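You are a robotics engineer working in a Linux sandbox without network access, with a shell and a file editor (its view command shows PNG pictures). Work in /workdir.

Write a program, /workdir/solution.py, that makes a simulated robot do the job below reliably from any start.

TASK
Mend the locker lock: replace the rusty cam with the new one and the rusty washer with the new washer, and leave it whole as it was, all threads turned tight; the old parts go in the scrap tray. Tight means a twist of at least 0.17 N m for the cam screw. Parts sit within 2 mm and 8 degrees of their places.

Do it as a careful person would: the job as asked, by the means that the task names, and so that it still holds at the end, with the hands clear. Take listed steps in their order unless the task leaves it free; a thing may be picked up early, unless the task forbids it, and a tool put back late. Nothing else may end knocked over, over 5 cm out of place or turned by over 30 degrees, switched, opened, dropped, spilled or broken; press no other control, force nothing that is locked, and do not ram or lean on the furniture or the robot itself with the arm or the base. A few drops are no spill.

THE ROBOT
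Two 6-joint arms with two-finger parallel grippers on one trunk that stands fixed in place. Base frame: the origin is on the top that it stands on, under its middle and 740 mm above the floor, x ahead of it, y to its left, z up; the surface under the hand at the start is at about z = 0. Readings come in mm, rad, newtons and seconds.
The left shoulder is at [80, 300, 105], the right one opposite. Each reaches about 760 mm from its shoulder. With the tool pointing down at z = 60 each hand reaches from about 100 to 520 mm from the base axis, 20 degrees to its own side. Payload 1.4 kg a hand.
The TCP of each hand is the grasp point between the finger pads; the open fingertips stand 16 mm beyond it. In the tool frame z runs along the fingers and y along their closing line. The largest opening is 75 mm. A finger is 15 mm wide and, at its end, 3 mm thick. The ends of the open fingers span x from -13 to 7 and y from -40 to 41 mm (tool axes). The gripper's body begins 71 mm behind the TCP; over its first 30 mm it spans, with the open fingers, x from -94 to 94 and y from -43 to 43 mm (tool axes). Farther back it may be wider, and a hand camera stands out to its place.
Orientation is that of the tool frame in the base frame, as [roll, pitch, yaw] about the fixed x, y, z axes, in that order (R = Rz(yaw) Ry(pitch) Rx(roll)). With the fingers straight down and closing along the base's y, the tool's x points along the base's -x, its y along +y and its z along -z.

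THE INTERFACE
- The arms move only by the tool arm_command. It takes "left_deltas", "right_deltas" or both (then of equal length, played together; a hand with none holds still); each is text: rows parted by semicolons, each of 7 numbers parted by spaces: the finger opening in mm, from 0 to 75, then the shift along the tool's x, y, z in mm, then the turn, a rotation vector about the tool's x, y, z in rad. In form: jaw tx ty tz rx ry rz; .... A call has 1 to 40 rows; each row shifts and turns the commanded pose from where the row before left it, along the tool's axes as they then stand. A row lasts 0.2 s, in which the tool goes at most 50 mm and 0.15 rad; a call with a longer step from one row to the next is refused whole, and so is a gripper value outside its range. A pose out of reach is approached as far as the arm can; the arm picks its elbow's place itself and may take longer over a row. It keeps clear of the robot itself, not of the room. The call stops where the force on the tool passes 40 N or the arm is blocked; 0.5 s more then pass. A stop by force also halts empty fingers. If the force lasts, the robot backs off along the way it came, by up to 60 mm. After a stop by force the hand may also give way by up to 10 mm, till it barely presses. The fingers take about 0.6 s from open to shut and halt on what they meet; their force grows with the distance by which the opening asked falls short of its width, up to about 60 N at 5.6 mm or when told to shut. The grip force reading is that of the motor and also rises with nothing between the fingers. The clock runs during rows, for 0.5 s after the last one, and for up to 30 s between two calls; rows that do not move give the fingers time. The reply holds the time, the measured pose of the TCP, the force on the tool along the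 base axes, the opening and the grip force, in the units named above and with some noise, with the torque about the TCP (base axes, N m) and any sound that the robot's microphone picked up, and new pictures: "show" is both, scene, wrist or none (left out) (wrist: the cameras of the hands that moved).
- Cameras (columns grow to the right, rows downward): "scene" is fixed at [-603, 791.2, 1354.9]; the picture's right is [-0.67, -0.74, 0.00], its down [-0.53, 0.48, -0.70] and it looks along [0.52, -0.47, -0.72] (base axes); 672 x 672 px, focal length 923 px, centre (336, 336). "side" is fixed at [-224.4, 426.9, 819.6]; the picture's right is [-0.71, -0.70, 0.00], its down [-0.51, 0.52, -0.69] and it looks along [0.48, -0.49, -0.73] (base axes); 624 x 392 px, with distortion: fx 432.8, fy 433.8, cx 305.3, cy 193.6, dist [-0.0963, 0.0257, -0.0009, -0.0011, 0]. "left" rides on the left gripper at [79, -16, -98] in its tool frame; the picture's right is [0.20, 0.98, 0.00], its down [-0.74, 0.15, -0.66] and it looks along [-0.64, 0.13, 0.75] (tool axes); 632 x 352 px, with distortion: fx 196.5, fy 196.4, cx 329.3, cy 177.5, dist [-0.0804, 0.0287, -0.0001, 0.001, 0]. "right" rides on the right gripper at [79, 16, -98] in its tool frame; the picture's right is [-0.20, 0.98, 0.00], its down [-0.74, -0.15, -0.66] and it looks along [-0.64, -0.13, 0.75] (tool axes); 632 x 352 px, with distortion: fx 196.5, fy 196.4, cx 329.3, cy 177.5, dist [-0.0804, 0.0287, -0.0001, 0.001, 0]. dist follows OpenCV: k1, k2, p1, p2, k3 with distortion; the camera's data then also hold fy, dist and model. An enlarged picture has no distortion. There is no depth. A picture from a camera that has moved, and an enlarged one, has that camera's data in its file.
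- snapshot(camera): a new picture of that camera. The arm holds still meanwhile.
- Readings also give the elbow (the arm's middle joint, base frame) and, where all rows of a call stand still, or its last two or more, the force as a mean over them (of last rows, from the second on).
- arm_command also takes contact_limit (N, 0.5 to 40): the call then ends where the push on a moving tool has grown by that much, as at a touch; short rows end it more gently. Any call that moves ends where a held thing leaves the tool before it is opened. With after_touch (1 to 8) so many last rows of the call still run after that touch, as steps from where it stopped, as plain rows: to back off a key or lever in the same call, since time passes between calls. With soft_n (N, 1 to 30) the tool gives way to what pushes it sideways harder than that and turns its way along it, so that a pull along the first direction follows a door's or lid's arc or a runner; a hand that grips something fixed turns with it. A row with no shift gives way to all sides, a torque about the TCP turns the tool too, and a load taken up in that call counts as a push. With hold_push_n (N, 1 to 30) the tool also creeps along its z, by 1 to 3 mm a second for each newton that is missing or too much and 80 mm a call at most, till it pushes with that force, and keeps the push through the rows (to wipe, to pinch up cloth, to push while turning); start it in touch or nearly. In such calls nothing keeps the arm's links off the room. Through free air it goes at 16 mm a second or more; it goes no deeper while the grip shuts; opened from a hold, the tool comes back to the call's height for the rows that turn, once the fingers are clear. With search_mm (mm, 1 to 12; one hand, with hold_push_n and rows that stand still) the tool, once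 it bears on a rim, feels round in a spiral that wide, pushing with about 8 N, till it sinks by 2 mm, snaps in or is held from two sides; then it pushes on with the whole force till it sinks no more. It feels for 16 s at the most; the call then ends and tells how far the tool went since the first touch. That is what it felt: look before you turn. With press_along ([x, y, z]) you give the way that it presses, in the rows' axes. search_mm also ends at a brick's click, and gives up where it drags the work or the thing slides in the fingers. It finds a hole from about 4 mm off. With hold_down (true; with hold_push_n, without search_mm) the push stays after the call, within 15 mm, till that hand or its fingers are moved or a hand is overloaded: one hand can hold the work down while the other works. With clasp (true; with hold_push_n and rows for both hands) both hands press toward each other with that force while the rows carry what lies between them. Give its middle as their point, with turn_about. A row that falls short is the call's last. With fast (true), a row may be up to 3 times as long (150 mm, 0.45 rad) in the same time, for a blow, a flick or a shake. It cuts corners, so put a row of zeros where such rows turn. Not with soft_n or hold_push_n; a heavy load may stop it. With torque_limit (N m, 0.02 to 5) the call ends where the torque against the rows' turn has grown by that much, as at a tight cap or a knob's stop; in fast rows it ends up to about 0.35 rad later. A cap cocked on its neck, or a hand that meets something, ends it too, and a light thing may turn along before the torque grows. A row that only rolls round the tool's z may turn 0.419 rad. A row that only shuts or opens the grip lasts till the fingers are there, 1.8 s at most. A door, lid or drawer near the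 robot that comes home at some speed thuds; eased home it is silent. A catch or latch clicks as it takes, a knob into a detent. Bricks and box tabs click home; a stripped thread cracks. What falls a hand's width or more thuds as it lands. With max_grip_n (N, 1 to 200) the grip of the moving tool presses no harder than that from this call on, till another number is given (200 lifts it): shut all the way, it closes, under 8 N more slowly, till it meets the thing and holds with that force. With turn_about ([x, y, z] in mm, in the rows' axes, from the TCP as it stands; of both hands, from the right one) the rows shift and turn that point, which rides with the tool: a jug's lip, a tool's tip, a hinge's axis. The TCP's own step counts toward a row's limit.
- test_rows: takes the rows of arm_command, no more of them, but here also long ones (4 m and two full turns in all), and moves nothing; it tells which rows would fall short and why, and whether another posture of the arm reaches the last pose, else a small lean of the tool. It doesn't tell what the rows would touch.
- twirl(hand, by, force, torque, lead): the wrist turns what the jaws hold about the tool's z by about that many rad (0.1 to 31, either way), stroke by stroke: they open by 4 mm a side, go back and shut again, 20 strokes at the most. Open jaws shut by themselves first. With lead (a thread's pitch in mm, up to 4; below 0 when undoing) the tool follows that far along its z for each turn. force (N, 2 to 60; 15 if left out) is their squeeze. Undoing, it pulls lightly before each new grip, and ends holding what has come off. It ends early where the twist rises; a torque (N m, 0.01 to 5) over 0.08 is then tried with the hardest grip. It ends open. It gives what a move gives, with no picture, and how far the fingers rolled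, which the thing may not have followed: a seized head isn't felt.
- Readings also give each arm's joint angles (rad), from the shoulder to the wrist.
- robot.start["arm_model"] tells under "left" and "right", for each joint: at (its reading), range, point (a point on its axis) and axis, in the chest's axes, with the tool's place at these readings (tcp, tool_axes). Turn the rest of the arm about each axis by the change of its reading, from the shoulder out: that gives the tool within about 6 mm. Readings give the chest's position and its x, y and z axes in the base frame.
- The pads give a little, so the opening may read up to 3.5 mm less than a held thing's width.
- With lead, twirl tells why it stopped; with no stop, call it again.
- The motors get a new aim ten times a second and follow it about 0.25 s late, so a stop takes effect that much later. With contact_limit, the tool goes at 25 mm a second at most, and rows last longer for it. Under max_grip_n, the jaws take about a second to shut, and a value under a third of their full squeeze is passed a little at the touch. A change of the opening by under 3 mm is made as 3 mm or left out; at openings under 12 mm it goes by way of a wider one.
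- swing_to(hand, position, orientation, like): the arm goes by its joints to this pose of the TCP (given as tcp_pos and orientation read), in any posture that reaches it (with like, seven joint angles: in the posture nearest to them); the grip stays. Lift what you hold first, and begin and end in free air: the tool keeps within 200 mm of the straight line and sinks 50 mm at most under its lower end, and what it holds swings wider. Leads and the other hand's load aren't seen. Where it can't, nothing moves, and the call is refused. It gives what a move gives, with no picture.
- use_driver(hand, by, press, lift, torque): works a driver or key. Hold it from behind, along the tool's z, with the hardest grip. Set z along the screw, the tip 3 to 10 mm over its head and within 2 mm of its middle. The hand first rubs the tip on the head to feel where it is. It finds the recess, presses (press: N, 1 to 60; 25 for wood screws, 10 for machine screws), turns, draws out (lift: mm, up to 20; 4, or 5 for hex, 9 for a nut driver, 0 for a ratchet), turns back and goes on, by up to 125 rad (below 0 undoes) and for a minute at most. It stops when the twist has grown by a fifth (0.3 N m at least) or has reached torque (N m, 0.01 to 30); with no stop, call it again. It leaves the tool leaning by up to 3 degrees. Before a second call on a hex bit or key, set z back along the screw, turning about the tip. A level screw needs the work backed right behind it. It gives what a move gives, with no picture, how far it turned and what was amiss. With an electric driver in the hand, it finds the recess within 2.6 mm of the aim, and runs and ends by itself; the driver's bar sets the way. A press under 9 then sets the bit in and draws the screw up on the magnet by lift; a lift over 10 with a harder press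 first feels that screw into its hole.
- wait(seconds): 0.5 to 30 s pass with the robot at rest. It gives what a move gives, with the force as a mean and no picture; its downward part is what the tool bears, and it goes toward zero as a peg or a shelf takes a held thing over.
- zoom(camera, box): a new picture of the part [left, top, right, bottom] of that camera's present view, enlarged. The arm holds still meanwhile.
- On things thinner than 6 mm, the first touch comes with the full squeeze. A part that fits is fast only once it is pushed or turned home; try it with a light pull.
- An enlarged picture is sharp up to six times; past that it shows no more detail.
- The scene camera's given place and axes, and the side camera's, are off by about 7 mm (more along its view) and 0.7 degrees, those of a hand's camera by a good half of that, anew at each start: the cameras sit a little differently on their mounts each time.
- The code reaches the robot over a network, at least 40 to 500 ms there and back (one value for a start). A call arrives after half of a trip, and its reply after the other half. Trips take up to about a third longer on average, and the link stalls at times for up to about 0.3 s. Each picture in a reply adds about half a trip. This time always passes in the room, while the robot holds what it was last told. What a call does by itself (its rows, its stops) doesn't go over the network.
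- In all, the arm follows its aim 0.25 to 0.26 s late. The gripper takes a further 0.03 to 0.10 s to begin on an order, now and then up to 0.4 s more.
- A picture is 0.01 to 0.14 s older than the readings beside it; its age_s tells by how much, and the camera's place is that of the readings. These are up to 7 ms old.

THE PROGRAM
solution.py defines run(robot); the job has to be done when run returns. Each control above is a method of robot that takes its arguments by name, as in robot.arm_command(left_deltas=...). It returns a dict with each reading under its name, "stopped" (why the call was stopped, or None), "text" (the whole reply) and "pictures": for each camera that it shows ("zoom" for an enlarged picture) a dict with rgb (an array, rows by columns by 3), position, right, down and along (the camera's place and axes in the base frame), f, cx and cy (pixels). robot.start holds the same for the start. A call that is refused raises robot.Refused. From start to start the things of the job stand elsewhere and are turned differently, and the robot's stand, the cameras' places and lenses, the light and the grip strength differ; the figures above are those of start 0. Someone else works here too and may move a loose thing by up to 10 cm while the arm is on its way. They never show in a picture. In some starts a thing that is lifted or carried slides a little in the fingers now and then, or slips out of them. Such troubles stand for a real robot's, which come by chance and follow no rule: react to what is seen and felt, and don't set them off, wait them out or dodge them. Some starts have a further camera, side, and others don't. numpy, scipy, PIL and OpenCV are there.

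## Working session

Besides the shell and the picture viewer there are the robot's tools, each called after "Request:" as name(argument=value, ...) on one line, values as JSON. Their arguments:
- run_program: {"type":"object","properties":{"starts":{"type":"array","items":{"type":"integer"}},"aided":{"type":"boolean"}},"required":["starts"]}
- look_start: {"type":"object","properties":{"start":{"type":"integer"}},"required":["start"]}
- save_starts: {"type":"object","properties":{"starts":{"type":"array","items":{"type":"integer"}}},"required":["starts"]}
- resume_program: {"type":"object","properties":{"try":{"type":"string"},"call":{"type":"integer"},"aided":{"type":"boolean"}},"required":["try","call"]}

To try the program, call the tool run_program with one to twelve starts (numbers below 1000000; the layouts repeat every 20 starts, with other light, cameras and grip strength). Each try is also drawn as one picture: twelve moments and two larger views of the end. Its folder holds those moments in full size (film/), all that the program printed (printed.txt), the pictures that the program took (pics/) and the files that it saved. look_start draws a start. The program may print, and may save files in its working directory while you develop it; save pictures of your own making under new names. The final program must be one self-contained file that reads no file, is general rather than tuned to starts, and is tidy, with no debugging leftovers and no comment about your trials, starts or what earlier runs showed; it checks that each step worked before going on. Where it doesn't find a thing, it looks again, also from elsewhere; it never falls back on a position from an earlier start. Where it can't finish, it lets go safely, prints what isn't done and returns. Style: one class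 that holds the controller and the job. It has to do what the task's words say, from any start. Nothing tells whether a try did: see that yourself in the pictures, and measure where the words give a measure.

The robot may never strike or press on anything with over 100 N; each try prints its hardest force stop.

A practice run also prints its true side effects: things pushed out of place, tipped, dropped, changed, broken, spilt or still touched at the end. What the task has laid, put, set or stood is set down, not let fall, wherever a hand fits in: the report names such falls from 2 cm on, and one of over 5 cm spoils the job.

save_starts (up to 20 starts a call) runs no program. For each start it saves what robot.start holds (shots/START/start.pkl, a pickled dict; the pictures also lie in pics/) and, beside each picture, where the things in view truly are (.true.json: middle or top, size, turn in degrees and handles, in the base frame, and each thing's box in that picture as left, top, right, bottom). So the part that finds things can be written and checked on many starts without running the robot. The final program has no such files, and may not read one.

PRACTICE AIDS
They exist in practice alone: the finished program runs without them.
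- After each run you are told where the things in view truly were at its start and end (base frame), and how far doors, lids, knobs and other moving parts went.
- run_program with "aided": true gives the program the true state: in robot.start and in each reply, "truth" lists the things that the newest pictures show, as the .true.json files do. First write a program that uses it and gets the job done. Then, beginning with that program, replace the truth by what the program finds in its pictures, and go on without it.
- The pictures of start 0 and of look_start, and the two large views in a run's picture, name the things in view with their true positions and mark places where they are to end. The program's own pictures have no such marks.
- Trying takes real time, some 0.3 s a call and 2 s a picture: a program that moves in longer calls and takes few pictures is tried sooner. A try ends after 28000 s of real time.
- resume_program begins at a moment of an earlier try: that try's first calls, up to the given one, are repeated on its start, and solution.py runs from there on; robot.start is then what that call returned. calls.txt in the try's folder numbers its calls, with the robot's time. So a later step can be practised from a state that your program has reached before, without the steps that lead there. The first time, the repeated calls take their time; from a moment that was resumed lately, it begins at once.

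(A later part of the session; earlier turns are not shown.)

View /workdir/pics/a.png

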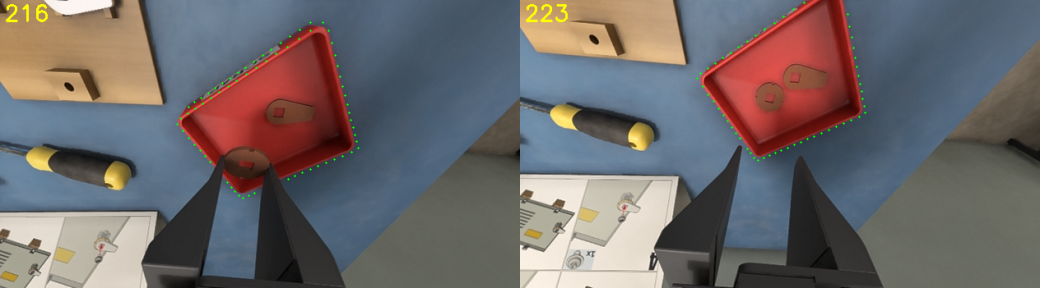

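```bash
cd /workdir && wc -l src/*.py && cat src/10_geometry.py src/20_shapes.py
```

```text
   82 src/10_geometry.py
  158 src/20_shapes.py
  232 src/30_vision.py
  288 src/50_controller.py
  121 src/60_sight.py
  355 src/70_screw.py
  224 src/75_parts.py
   99 src/78_seat.py
   83 src/90_job.py
 1642 total
"""Mend the locker lock: swap its cam and washer for new ones and tighten the screw again.

Lengths are in mm, poses are 4 x 4 matrices in the base frame. A part's own frame lies in the middle
of its hole on the top face, with z up and x along the cam's tongue. The arms' readings are only
locally true, so each thing is measured with the camera of the hand that is about to touch it.
"""
from contextlib import suppress
from functools import partial
from itertools import product
from types import SimpleNamespace as Record

import cv2
import numpy as np
from scipy.optimize import least_squares
from scipy.spatial.transform import Rotation

# ------------------------------------------------------------------------------------- geometry


def rotation(vector):
    return cv2.Rodrigues(np.asarray(vector, float).reshape(3, 1))[0]


def rotvec(matrix):
    return Rotation.from_matrix(matrix[:3, :3]).as_rotvec()


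def frame(turn=np.eye(3), place=(0, 0, 0)):
    pose = np.eye(4)
    pose[:3, :3], pose[:3, 3] = turn, place
    return pose


def inverse(pose):
    return frame(pose[:3, :3].T, -pose[:3, :3].T @ pose[:3, 3])


def shift(x=0, y=0, z=0):
    return frame(place=(x, y, z))


def spin(x=0, y=0, z=0):
    """A turn by a rotation vector in degrees."""
    return frame(rotation(np.radians([x, y, z])))


def apply(pose, points):
    return np.asarray(points, float) @ pose[:3, :3].T + pose[:3, 3]


def blend(start, end, share):
    step = inverse(start) @ end
    return start @ frame(rotation(rotvec(step) * share), step[:3, 3] * share)


def yaw_of(pose):
    return np.degrees(np.arctan2(pose[1, 0], pose[0, 0]))


def tilt_of(pose):
    return np.degrees(np.arccos(min(1, abs(pose[2, 2]))))


def level(pose):
    return shift(*pose[:3, 3]) @ spin(z=yaw_of(pose))


def wrap(degrees, period=360):
    return (degrees + period / 2) % period - period / 2


def reaching(heading, lean=0):
    """The tool pose that has the fingertips' lowest edge at the origin.

    The hand faces along the heading, with its camera behind it, and points that way by the lean.
    """
    contact = 1.4 + np.clip(lean / 6, -4, 4)
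    corner = 7 if lean > 0 else -4.2
    rise = (corner - contact) * np.sin(np.radians(lean))
    return shift(z=rise) @ spin(z=heading) @ spin(y=180 - lean) @ shift(-contact, 0, -16)


# --------------------------------------------------------------------------------------- shapes


def arc(radius, first=0, last=360, centre=(0, 0)):
    angles = np.radians(np.linspace(first, last, max(4, int(abs(last - first) / 7.5)) + 1))
    return np.c_[np.cos(angles), np.sin(angles)] * radius + centre


def rectangle(length, width, centre=(0, 0)):
    return np.array([[-1, -1], [1, -1], [1, 1], [-1, 1], [-1, -1]]) * (length / 2, width / 2) + centre


def prism(outline, *heights):
    return np.vstack([np.c_[outline, np.full(len(outline), z)] for z in heights])


def edges(corners, step=.8, underside=False):
    """Samples along a line of points: place, direction, and whether only a facing wall shows it."""
    rows, corners = [], np.asarray(corners, float)
    for a, b in zip(corners[:-1], corners[1:]):
        length = np.linalg.norm(b - a)
        count = max(1, round(length / step))
        if length > 1e-6:
            rows += [[*(a + (b - a) * (k + .5) / count), *(b - a) / length, underside]
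                     for k in range(count)]
    return np.array(rows)


def plate(outlines, top, bottom, step=.8):
    return np.vstack([edges(prism(outline, z), step, z == bottom)
                      for z in (top, bottom) for outline in outlines])


def washer_outline():
    quarter = np.vstack([[[14.5, -1.5], [14.5, 1.5]], arc(15.96, 5.4, 84.6)])
    return np.vstack([quarter @ spin(z=90 * k)[:2, :2].T for k in range(4)] + [quarter[:1]])


def cam_outline():
    return np.vstack([arc(12, 80, 280), arc(3, -80, 0, (30, -4)), arc(3, 0, 80, (30, 4)),
                      arc(12, 80, 280)[:1]])


def screw_edges(eye):
    """The loose screw's rims and flanks that show from an eye in its frame."""
    across = np.array([-eye[1], eye[0]]) / (np.hypot(*eye[:2]) + 1e-9)
    flanks = [edges([(*across * radius, low), (*across * radius, high)], .5)
              for size, low, high in ((2.95, -9.1, 0), (5.5, 1, 3.8)) for radius in (size, -size)]
    rows = np.vstack([LOOSE_SCREW.edges, *flanks])
    rays = rows[:, None, :3] + np.linspace(.3, 18, 60)[:, None] * eye / np.linalg.norm(eye)
    inside = np.hypot(rays[..., 0], rays[..., 1]) < np.interp(rays[..., 2], *SCREW_PROFILE, 0, 0) - .1
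    return rows[~inside.any(1)]


def fingertips(opening):
    """The fingers' edges that a hand's camera sees, in the tool's axes, from the fingers' end."""
    rows = []
    for side in (1, -1):
        inner = opening / 2 + .1
        for a, b, step in (((4.5, 0, 16), (-3, 0, 16), .7), ((-5.6, 0, 14.5), (-18.5, 0, 0), 1.5),
                           ((6.7, 1.2, 15.3), (6.7, 2.1, 15.3), .15), ((7, 3.18, 13), (7.1, 5.73, -2), 1)):
            rows.append(edges((np.array([a, b]) + (0, inner, -16)) * (1, side, 1), step))
    return Record(edges=np.vstack(rows), size=35)


def finger_solids(opening):
    """Convex pieces of the two fingers, in the tool frame."""
    sections = [(16, -4.5, 3), (-10, -28, 7.5), (-58, -70, 28)]
    return [np.array([(x, side * (opening / 2 + y), z) for z, front, thick in pair
                      for x in (front, 7.2) for y in (0, thick)])
            for side in (1, -1) for pair in (sections[:2], sections[1:])]


def hand_points(opening):
    """Points on the fingers, the gripper's body and the camera's line of sight, in the tool frame."""
    fingers = [(solid[:4] + (solid[4:8] - solid[:4]) * share) * (1, side, 1)
               for solid in finger_solids(opening)[:2] for side in (1, -1)
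               for share in np.linspace(0, 1, 9)]
    fingers += [(ring + ring[::-1]) / 2 for ring in fingers]
    body = list(product(np.linspace(-94, 100, 9), np.linspace(-46, 46, 5), (-71, -120)))
    sight = [np.linspace((20, side, 0), (54, side, -50), 6) for side in (-12, 0, 12)]
    return np.vstack([*fingers, body, *sight])


HOLE = rectangle(9.6, 9.6)[::-1]
WASHER_OUTLINE, CAM_OUTLINE = washer_outline(), cam_outline()
PITCH = 1.
SCREW_PROFILE = (-10, -9.1, 0, 0, 1, 1, 3.8, 5), (2.25, 2.95, 2.95, 7.5, 7.5, 5.5, 5.5, 4.5)  # z, radius
LEANING = [(0, 0), *arc(15)[:-1:8], *arc(28)[:-1:4]]
TOPPLED = [(0, 0), *arc(22)[:-1:6], *arc(45)[:-1:3], *arc(62)[:-1:2], *arc(125)[:-1:6], (180, 0)]
BLOCK_AT, RAILS_AT = (0, -33), [(x, 25.5) for x in (-51.5, -29.5, 15.5, 49)]

# A shape has edges, points on its face that show its colour, a size, a period of symmetry and the
# tilts at which it may rest. A grip is a heading, an offset along x, the width between the fingers,
# and a cost. The fingertips reach below a plate's top face by its depth.
WASHER = Record(edges=plate([WASHER_OUTLINE, HOLE], 0, -3), outline=WASHER_OUTLINE, size=32,
                period=90, face=arc(10)[::4], depth=2.9, tilts=LEANING,
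                grips=[(heading, 0, 32, .5 if heading % 90 else 0) for heading in range(0, 360, 15)])
CAM = Record(edges=plate([CAM_OUTLINE, HOLE], 0, -3), outline=CAM_OUTLINE, size=40, period=360,
             face=np.vstack([arc(9.5)[::6], rectangle(12, 7, (21, 0))]), depth=2.5, tilts=LEANING,
             grips=[(0, 0, 24, 0), (180, 0, 24, 0), (90, 10.5, 45, 4), (270, 10.5, 45, 4)])
STACK = Record(edges=np.vstack([plate([CAM_OUTLINE], 0, -3), plate([WASHER_OUTLINE], -3, -6)]),
               solids=[prism(CAM_OUTLINE, 0, -3)], size=42, period=360,
               face=np.vstack([arc(11)[::6], rectangle(12, 7, (21, 0))]))
SCREW = Record(edges=np.vstack([plate([arc(7.5)], 1, 0), edges(prism(arc(4.5), 5)),
                                *[edges(prism(arc(5.5), z), underside=True) for z in (1, 3.8)]]),
               solids=[prism(arc(5.5), 1, 4.4)], size=20,
               head=np.vstack([prism(arc(7.5), 0, 1), prism(arc(5.2), 5)]))
SCREW.hull = np.vstack([SCREW.head, prism(arc(2.5), -10)])
BORE = Record(edges=edges(prism(arc(2.5), -.2), .3), size=8)
SPINDLE = Record(edges=np.vstack([BORE.edges, edges(prism(rectangle(9, 9), -.2))]), size=12)
BARE_LOCK = Record(edges=np.vstack([SPINDLE.edges, edges(prism(arc(9), -6))]), size=20,
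                   solids=[prism(rectangle(9, 9), -.2, -5.9)])
LOCK_WITH_WASHER = Record(edges=np.vstack([SPINDLE.edges, plate([WASHER_OUTLINE], -3, -6)]), size=32)
OPEN_LOCK = Record(edges=np.vstack([SPINDLE.edges, STACK.edges]), solids=STACK.solids, size=42)
HELD_SCREW = Record(edges=np.vstack([SCREW.edges, edges(prism(arc(2.25), -10), .3, underside=True)]),
                    solids=SCREW.solids + [prism(arc(7.5), 0, 1)], size=20)
LOOSE_SCREW = Record(edges=np.vstack([edges(prism(arc(radius)[::1 + (radius < 3)], z))
                                      for z, radius in zip(*SCREW_PROFILE)]),
                     size=20, period=1, face=arc(3)[:-1:8], tilts=TOPPLED)
BLOCK = Record(edges=np.vstack([plate([rectangle(28, 22)], 0, -12), edges(prism(arc(3.5), 0), .3)]), size=28)
TRAY = Record(edges=plate([rectangle(130, 110)], 0, -30, 4), size=150, period=180,
              face=np.vstack([rectangle(100, 80), rectangle(50, 40)]), hull=prism(rectangle(130, 110), 0, -30))
BOARD = Record(edges=np.vstack([plate([rectangle(140, 100)], 0, -8, 4),
                                edges(prism(rectangle(28, 22, BLOCK_AT), 12), 3),
                                edges(prism(arc(3.5, centre=BLOCK_AT)[::3], 12), 2),
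                                *[edges(prism(rectangle(5, 26, at), 8), 4) for at in RAILS_AT[:2]]]),
               size=100, period=360, face=np.vstack([rectangle(120, 80), rectangle(60, 30)]))

# Obstacles: the middle of the top, length, width and corner radius, in the frame of a thing.
MAST = [((0, 0, 55), 0, 0, 50), ((0, 0, 105), 0, 0, 33), ((0, 0, 900), 0, 0, 25)]
DOOR = [((-106, -21, -24), 248, 198, 0), ((0, 0, -6), 0, 0, 9),
        *[((x, -21, -12), 3, 198, 0) for x in (-228.5, 16.5)],
        *[((-106, y, -12), 248, 3, 0) for y in (-118.5, 76.5)],
        *[((-128, y, -12), 170, 26, 0) for y in (-127, 85)]]
FITTINGS = [((0, 0, 0), 140, 100, 0), ((*BLOCK_AT, 18), 28, 22, 0),
            *[((*at, 8), 5, 26, 0) for at in RAILS_AT]]
CAM_BOX = [((10.5, 0, 0), 45, 24, 0)]
TRAY_WALLS = [*[((x, 0, 0), 3, 110, 0) for x in (-63.5, 63.5)], *[((0, y, 0), 130, 3, 0) for y in (-53.5, 53.5)]]

# How the old parts look while they lie on the spindle.
MOUNTED = {"rusty cam": Record(**vars(CAM) | vars(OPEN_LOCK)),
           "rusty washer": Record(**vars(WASHER) | {"edges": LOCK_WITH_WASHER.edges + 3 * np.eye(7)[2],
                                                   "depth": 4.5})}

# A colour is a tint and its spread.
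BRASS, STEEL, RUST = (.18, .78, .18, .27), (0, .07, .13, .17), (.43, .33, .16, .18)
WOOD, RED = (.17, .33, .15, .18), (1, .1, .35, .25)

# The things to be found: shape, colour, and the heights at which the top face may lie.
THINGS = {
    "lock": (STACK, RUST, (60,)), "tray": (TRAY, RED, (30,)), "board": (BOARD, WOOD, (8,)),
    "new washer": (WASHER, BRASS, (6, 40)), "new cam": (CAM, STEEL, (4, 19, 40)),
    "rusty washer": (WASHER, RUST, (6, 40)), "rusty cam": (CAM, RUST, (6, 40)),
    "screw": (LOOSE_SCREW, STEEL, (14, 39, 63)),
}
```

```bash
cd /workdir && cat src/75_parts.py src/78_seat.py
```

```text
    # -- planning

    def obstacles(self, hand, name):
        found = [(np.eye(4), MAST), (level(self.lock_for(hand)), DOOR), (self.places["board"], FITTINGS),
                 (self.places["tray"], TRAY_WALLS)]
        if name == "new washer":
            found.append((self.places["board"] @ shift(24.5, 25, 11), CAM_BOX))
        if name == "screw":
            found.append((level(self.lock_for(hand)) @ shift(z=2), CAM_BOX))
        return [(inverse(pose @ shift(*top)), np.array([length, width]) / 2, radius)
                for pose, boxes in found for top, length, width, radius in boxes]

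    def lock_for(self, hand):
        return self.places["lock"] if hand.lock is None else hand.lock

    def awkwardness(self, hand, pose, opening, obstacles):
        """What speaks against a tool pose: a lean, a far-turned wrist, things close by, a failed try."""
        roll = abs(self.heading(hand, pose) - self.bearing(hand, pose[:3, 3]))
        slope = np.degrees(np.arcsin(pose[2, 1]))
        cost = (tilt_of(pose) / 9) ** 2 + (slope / 7) ** 2 + (roll / 70) ** 4
        for other in self.failed:
            way = self.miss(pose, other)
            cost += 6 * np.exp(-np.linalg.norm(way[3:]) / .4 - (np.linalg.norm(way[:3]) / 60) ** 2)
        points = apply(pose, hand_points(opening))
        for into, half, radius in obstacles:
            local = apply(into, points)
            beside = np.linalg.norm(np.maximum(np.abs(local[:, :2]) - half, 0), axis=1) - radius
            inside = np.minimum((np.abs(local[:, :2]) - half).max(1), 0)
            gap = np.maximum(beside + inside, local[:, 2]).min()
            cost += 12 * np.exp(-max(gap, -6) / 3) + 2 * np.exp(-max(gap, 0) / 15)
        return cost

    def within_reach(self, hand, pose, slack):
        """Whether the arm takes a pose with so many mm to spare, and without meeting the robot's feet."""
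        outward = spin(z=self.bearing(hand, pose[:3, 3]))[:3, 0]
        above = shift(*outward * slack) @ shift(z=HOVER) @ pose
        if not all(self.posture(hand, each, .08)[1] for each in (pose, above)):
            return False
        for away in self.from_feet(hand, pose):
            closer = shift(*away / np.linalg.norm(away) * -slack / 4) @ pose
            way = [*np.linspace(hand.aim, self.overhead(hand, pose), 6)[1:],
                   *(self.posture(hand, shift(z=z) @ closer)[0] for z in (HOVER + 10, 0))]
            probe = Record(command=hand.command, jaw=hand.jaw)
            rows = ";".join(self.row(probe, self.forward(hand, joints)[0]) for joints in way)
            if "fall short" in self.robot.test_rows(**{hand.name + "_deltas": rows})["text"]:
                return False
        return True

    def best(self, options, slacks):
        """The cheapest option whose poses are all within its hand's reach, or None."""
        options = sorted(options, key=lambda each: each.cost)
        for slack, option in product(slacks, options):
            if all(self.within_reach(option.hand, pose, slack) for pose in option.poses[::-1]):
                return Record(**vars(option), slack=slack)
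        return None

    def grips(self, hand, name, toll=0):
        """The ways for a hand to take a part. A new part that can't be fitted so must be taken twice."""
        shape, part, obstacles = THINGS[name][0], self.places[name], self.obstacles(hand, name)
        seats = [self.lock_for(hand) @ spin(z=yaw) for yaw in range(0, 360, shape.period)]
        mounted, new = self.on_lock(part), name in NEW_PARTS
        depth = (MOUNTED[name] if mounted and not new else shape).depth
        for (heading, offset, width, cost), lean in product(shape.grips, LEANS + STEEP_LEANS * (not mounted)):
            grip = shift(offset, 0, -depth) @ reaching(heading, lean)
            pose = part @ grip
            more, play = min((self.awkwardness(hand, pose, width + play, obstacles) + 14 / play, play)
                             for play in (14, 7))
            cost += more + mounted * (lean / 7.5) ** 2
            option = partial(Record, hand=hand, grip=grip, width=width, opening=width + play)
            if cost < HOPELESS:
                yield option(cost=toll + cost + RELAY_COST * new, poses=[pose])
            if cost < HOPELESS and new and lean in LEANS:
                costs = [self.awkwardness(hand, seat @ grip, width, ()) + 3 * (lean / 15) ** 4 for seat in seats]
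                yield option(cost=toll + cost + min(costs), poses=[pose, seats[np.argmin(costs)] @ grip])

    def drops(self, hand, place, middle=(0, 0, 16)):
        """The ways to lay a part, whose middle is given in the tool frame, in the tray or on the board."""
        obstacles = [(inverse(shift(*top)), np.zeros(2), radius) for top, _, _, radius in MAST]
        taken = self.laid + [self.places[name][:3, 3] for name in NEW_PARTS]
        for spot, turn, lean in product(SPOTS[place], (-80, -40, 0, 40, 80), LEANS):
            point = apply(self.places[place], spot)
            pose = shift(*point) @ reaching(self.bearing(hand, point) + turn, lean)
            pose = shift(*(point - apply(pose, middle))[:2]) @ pose
            crowded = sum(8 * np.exp(-np.linalg.norm((point - other)[:2]) / 30) for other in taken)
            yield Record(cost=self.awkwardness(hand, pose, 40, obstacles) + crowded + abs(spot[1]) / 12,
                         hand=hand, poses=[pose], point=point)

    def choose_grip(self, name):
        """The best grip of either hand. The right one may have to put the screw away, which counts."""
        options = []
        for hand in self.hands:
            if hand.held and self.plan_heading(self.at_block) is None:
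                continue
            toll = PARKING_COST * bool(hand.held)
            if name in NEW_PARTS:
                toll += PARKING_COST * (hand.lock is None)
            else:
                drop = self.best(self.drops(hand, "tray"), (15,))
                toll += RELAY_COST if drop is None else drop.cost
            options += self.grips(hand, name, toll)
        direct = [option for option in options if option.cost < RELAY_COST]
        plan = self.best(direct, (15, 4)) or self.best(options, (15, 4))
        if plan is None:
            raise Unfinished(f"the {name} is out of reach")
        return plan

    # -- carrying parts

    def see_held(self, hand, also=None):
        """Measure the held plate anew. Gives its pose, None if it is gone, and the picture."""
        held = hand.held
        shape, guess = THINGS[held.name][0], hand.pose @ held.pose
        middle = apply(guess, (*shape.face.mean(0), 0))
        if also is None:
            view = self.look(hand, middle, 1.4 * shape.size)
        else:
            view = self.look(hand, (middle + also) / 2, 70)
        if hand.width < held.width - 6:
            return None, view
        guess = hand.pose @ held.pose
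        pose = measure(view, shape, [guess], least=.75, reach=1.2, slack=(3, 3, 3, 6, 6, 6))
        if pose is None:
            ranked = candidates(view, shape, None, guess, 8, (-12, 0, 12))
            starts = [each @ spin(*tilt) for _, each in ranked for tilt in ((0, 0), *arc(16)[:-1:12])]
            starts += [hand.pose @ shift(z=15) @ spin(y=pivot) @ shift(z=-15) @ held.pose
                       for pivot in range(-48, 49, 12)]
            pose = measure(view, shape, starts)
        if pose is not None:
            held.pose = inverse(hand.pose) @ pose
        return pose, view

    def pick(self, plan, name):
        """Take a cam or washer by its rim. Tells whether it is in the fingers."""
        hand = plan.hand
        self.make_room(hand)
        self.travel(hand, shift(z=HOVER + 10) @ plan.poses[0], jaw=60)
        if self.locate(hand, name, self.places[name], 40) is None:
            return False
        if np.linalg.norm((self.places[name] - self.places["board"])[:2, 3]) < 130:
            self.locate(hand, "board", self.places["board"], 40)
        plan = self.best(self.grips(hand, name), (min(8, plan.slack), 0))
        if plan is None:
            return False
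        above = shift(z=HOVER) @ plan.poses[0]
        if np.linalg.norm(self.miss(hand.command, above)[3:]) > .5:
            self.travel(hand, above)
            if self.locate(hand, name, self.places[name], 15) is None:
                return False
        self.glide(hand, shift(z=18) @ self.places[name] @ plan.grip, jaw=plan.opening)
        for height, play, tries in ((7, 1.5, 12), (.8, .7, 8), (0, .45, 7)):
            if height == 0:
                self.set_jaw(hand, plan.width + 5)
            part = self.locate(hand, name, self.places[name], 7)
            if part is None or not self.trim(hand, part @ shift(z=height) @ plan.grip, (1, 1, play, 1.5), tries,
                                             learn=height > 1):
                self.failed.append(plan.poses[0])
                return False
        if hand.lock is None and name in OLD_PARTS and not self.failed:
            hand.lock = part @ shift(z=3 * (name == "rusty washer"))
        self.set_jaw(hand, 0, max_grip_n=LIGHT_GRIP)
        if -4 < hand.width - plan.width < 1.5:
            self.set_jaw(hand, 0, max_grip_n=FULL_GRIP)
            hand.held = Record(name=name, width=plan.width, pose=inverse(plan.grip))
            self.rise(hand, HOVER)
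            if self.holds(hand):
                return True
        self.failed.append(plan.poses[0])
        self.let_go(hand, plan.opening)
        return False

    def fetch(self, name):
        """Get a cam or washer into the fingers of the better hand. Gives that hand."""
        for _ in range(7):
            plan = self.choose_grip(name)
            if plan.hand.held:
                self.park_screw()
                continue
            try:
                if self.pick(plan, name):
                    return plan.hand
            except Unfinished:
                self.failed.append(plan.poses[0])
            self.find(plan.hand, name)
        raise Unfinished(f"the {name} can't be picked up")

    def lay_down(self, hand, place):
        """Lay the held part in the tray or on the board. Tells whether it got there."""
        middle = apply(hand.held.pose, (*THINGS[hand.held.name][0].face.mean(0), 0))
        for _ in range(4):
            plan, known = self.best(self.drops(hand, place, middle), (15, 4)), self.places[place]
            if plan is None:
                return False
            self.make_room(hand)
            self.travel(hand, shift(z=70) @ plan.poses[0])
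            seen = self.locate(hand, place, known, 40)
            if seen is None:
                self.find(hand, place)
            elif np.linalg.norm((seen - known)[:2, 3]) < 40:
                plan = self.best(self.drops(hand, place, middle), (5, 0)) or plan
                break
        else:
            raise Unfinished(f"the {place} isn't to be seen from close by")
        self.glide(hand, shift(z=62) @ plan.poses[0])
        if not self.holds(hand):
            return False
        self.play(hand, self.line(hand, shift(z=-8) @ plan.poses[0], step=8))
        arrived = self.holds(hand)
        self.laid.append(plan.point)
        self.let_go(hand, hand.held.width + 10)
        return arrived

    def in_tray(self, name):
        local = inverse(self.places["tray"]) @ self.places[name]
        return abs(local[0, 3]) < 62 and abs(local[1, 3]) < 52 and local[2, 3] < -5

    def regain(self, hand, name):
        """Set aside a part that the hand couldn't deliver, or let it be lost, and find it again."""
        if self.holds(hand) and not self.lay_down(hand, "board") and self.holds(hand):
            raise Unfinished(f"there is no place for the {name}")
        hand.held = None
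        self.set_jaw(hand, 60)
        self.find(hand, name)

    # -- seating a plate

    @staticmethod
    def holding_at(hand, pose):
        """The tool pose that puts the held thing at a pose."""
        return pose @ inverse(hand.held.pose)

    def plan_seating(self, hand, shape):
        """The best of the poses in which the held plate fits the spindle, or None."""
        seats = [self.lock_for(hand) @ spin(z=yaw) for yaw in range(0, 360, shape.period)]
        for seat in sorted(seats, key=lambda each: self.awkwardness(hand, self.holding_at(hand, each), 30, ())):
            pose = self.holding_at(hand, seat)
            if tilt_of(pose) < max(LEANS) + 5 and self.within_reach(hand, pose, 0):
                return seat
        return None

    def see_beneath(self, hand, also=None):
        """Measure the held plate. Gives its pose or None, and the picture of what shows past it."""
        part, view = self.see_held(hand, also)
        if part is not None:
            view.screens.append(plate_screen(view, part, THINGS[hand.held.name][0].outline))
        return part, view

    def steer_on(self, hand, lock):
        """Nudge the held plate about on the spindle's end, which shows in its hole, until it sinks."""
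        before = np.inf
        for _ in range(14):
            part, view = self.see_beneath(hand)
            if part is None or (height := (inverse(lock) @ part)[2, 3]) < .7:
                return
            end = lock @ shift(z=height - ON_SPINDLE)
            seen = search(view, SPINDLE, end, 4, yaws=(0,), heights=(0,), least=.5,
                          slack=(3, 3, .01, .01, .01, 1.5))
            aside = np.inf if seen is None else np.linalg.norm((inverse(seen) @ part)[:2, 3])
            if max(aside, before) < .45 and height < ON_SPINDLE:
                return
            stuck = max(.7, .75 * before) < aside
            before = np.inf if stuck else aside
            goal = (end if seen is None else seen) @ shift(z=ON_SPINDLE + (.4 if stuck else -1.1))
            self.trim(hand, self.holding_at(hand, goal), (.15, .15, .45, 2), 1, False, hand.held.pose)

    def press_home(self, hand, depth):
        """Push the held plate down. Tells whether the square then keeps it from turning and shows in its hole."""
        pressed, yaws = shift(z=-13 - depth) @ hand.pose @ hand.held.pose, []
        self.play(hand, self.line(hand, self.holding_at(hand, pressed), step=3, start=hand.joints))
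        for turn in (-12, 12, 2):
            self.play(hand, self.line(hand, self.holding_at(hand, pressed @ spin(z=turn))))
            yaws.append(yaw_of(inverse(pressed) @ hand.pose @ hand.held.pose))
        part, view = self.see_held(hand)
        if part is None or yaws[1] - yaws[0] > 19:
            return False
        tips = apply(inverse(hand.held.pose), [(-4.2, 0, 16), (7, 0, 16)])[:, 2].min()
        spindle = part @ shift(z=depth or min(0, tips + 3))
        bore = search(view, BORE, spindle, 2, yaws=(0,), heights=(0,), least=.5, slack=(2, 2, *[.01] * 4))
        return bore is not None and np.linalg.norm((inverse(spindle) @ bore)[:2, 3]) < .9

    def see_lock(self, hand, lock):
        """Measure the lock past the held plate. None if either isn't to be seen."""
        cam = THINGS[hand.held.name][0] is CAM
        radius = 30 if hand.lock is None else 12
        for clear in (22, -22, 0) if cam and hand.held.pose[0, 0] > .5 else (0, 18, -18):
            self.glide(hand, self.holding_at(hand, lock @ shift(0, clear, 40)))
            part, view = self.see_beneath(hand, lock[:3, 3])
            if part is None:
                return None
            seen = search(view, LOCK_WITH_WASHER if cam else BARE_LOCK, lock, radius, yaws=(0,),
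                          heights=np.linspace(-radius, radius, 3) / 4, least=.5,
                          slack=np.array([4, 4, 2, .7, .7, 1.5]) * radius / 12)
            if seen is not None:
                return seen
        return None

    def seat(self, hand):
        """Put the held plate on the spindle. Tells whether it lies there."""
        shape = THINGS[hand.held.name][0]
        lock = self.plan_seating(hand, shape)
        if lock is None:
            return False
        self.travel(hand, self.holding_at(hand, shift(z=40) @ lock))
        for _ in range(3):
            lock = self.see_lock(hand, lock)
            if lock is None:
                return False
            for _ in range(2):
                self.glide(hand, self.holding_at(hand, lock @ shift(z=14)))
                for height, tolerance, tries in ((5, (.6, .6, 1, 1), 6), (2.5, (.4, .4, .5, 2), 1)):
                    goal = self.holding_at(hand, lock @ shift(z=height))
                    self.trim(hand, goal, tolerance, tries, tries > 1, hand.held.pose)
                self.steer_on(hand, lock)
                if self.press_home(hand, 3 * (shape is WASHER)):
                    self.let_go(hand, hand.held.width + 12)
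                    return True
                blocked = (inverse(lock) @ hand.pose @ hand.held.pose)[2, 3]
                lock = lock @ shift(z=np.clip(blocked + 1 - ON_SPINDLE, -3, 3))
                self.rise(hand, 20)
                if not self.holds(hand):
                    return False
        return False
```

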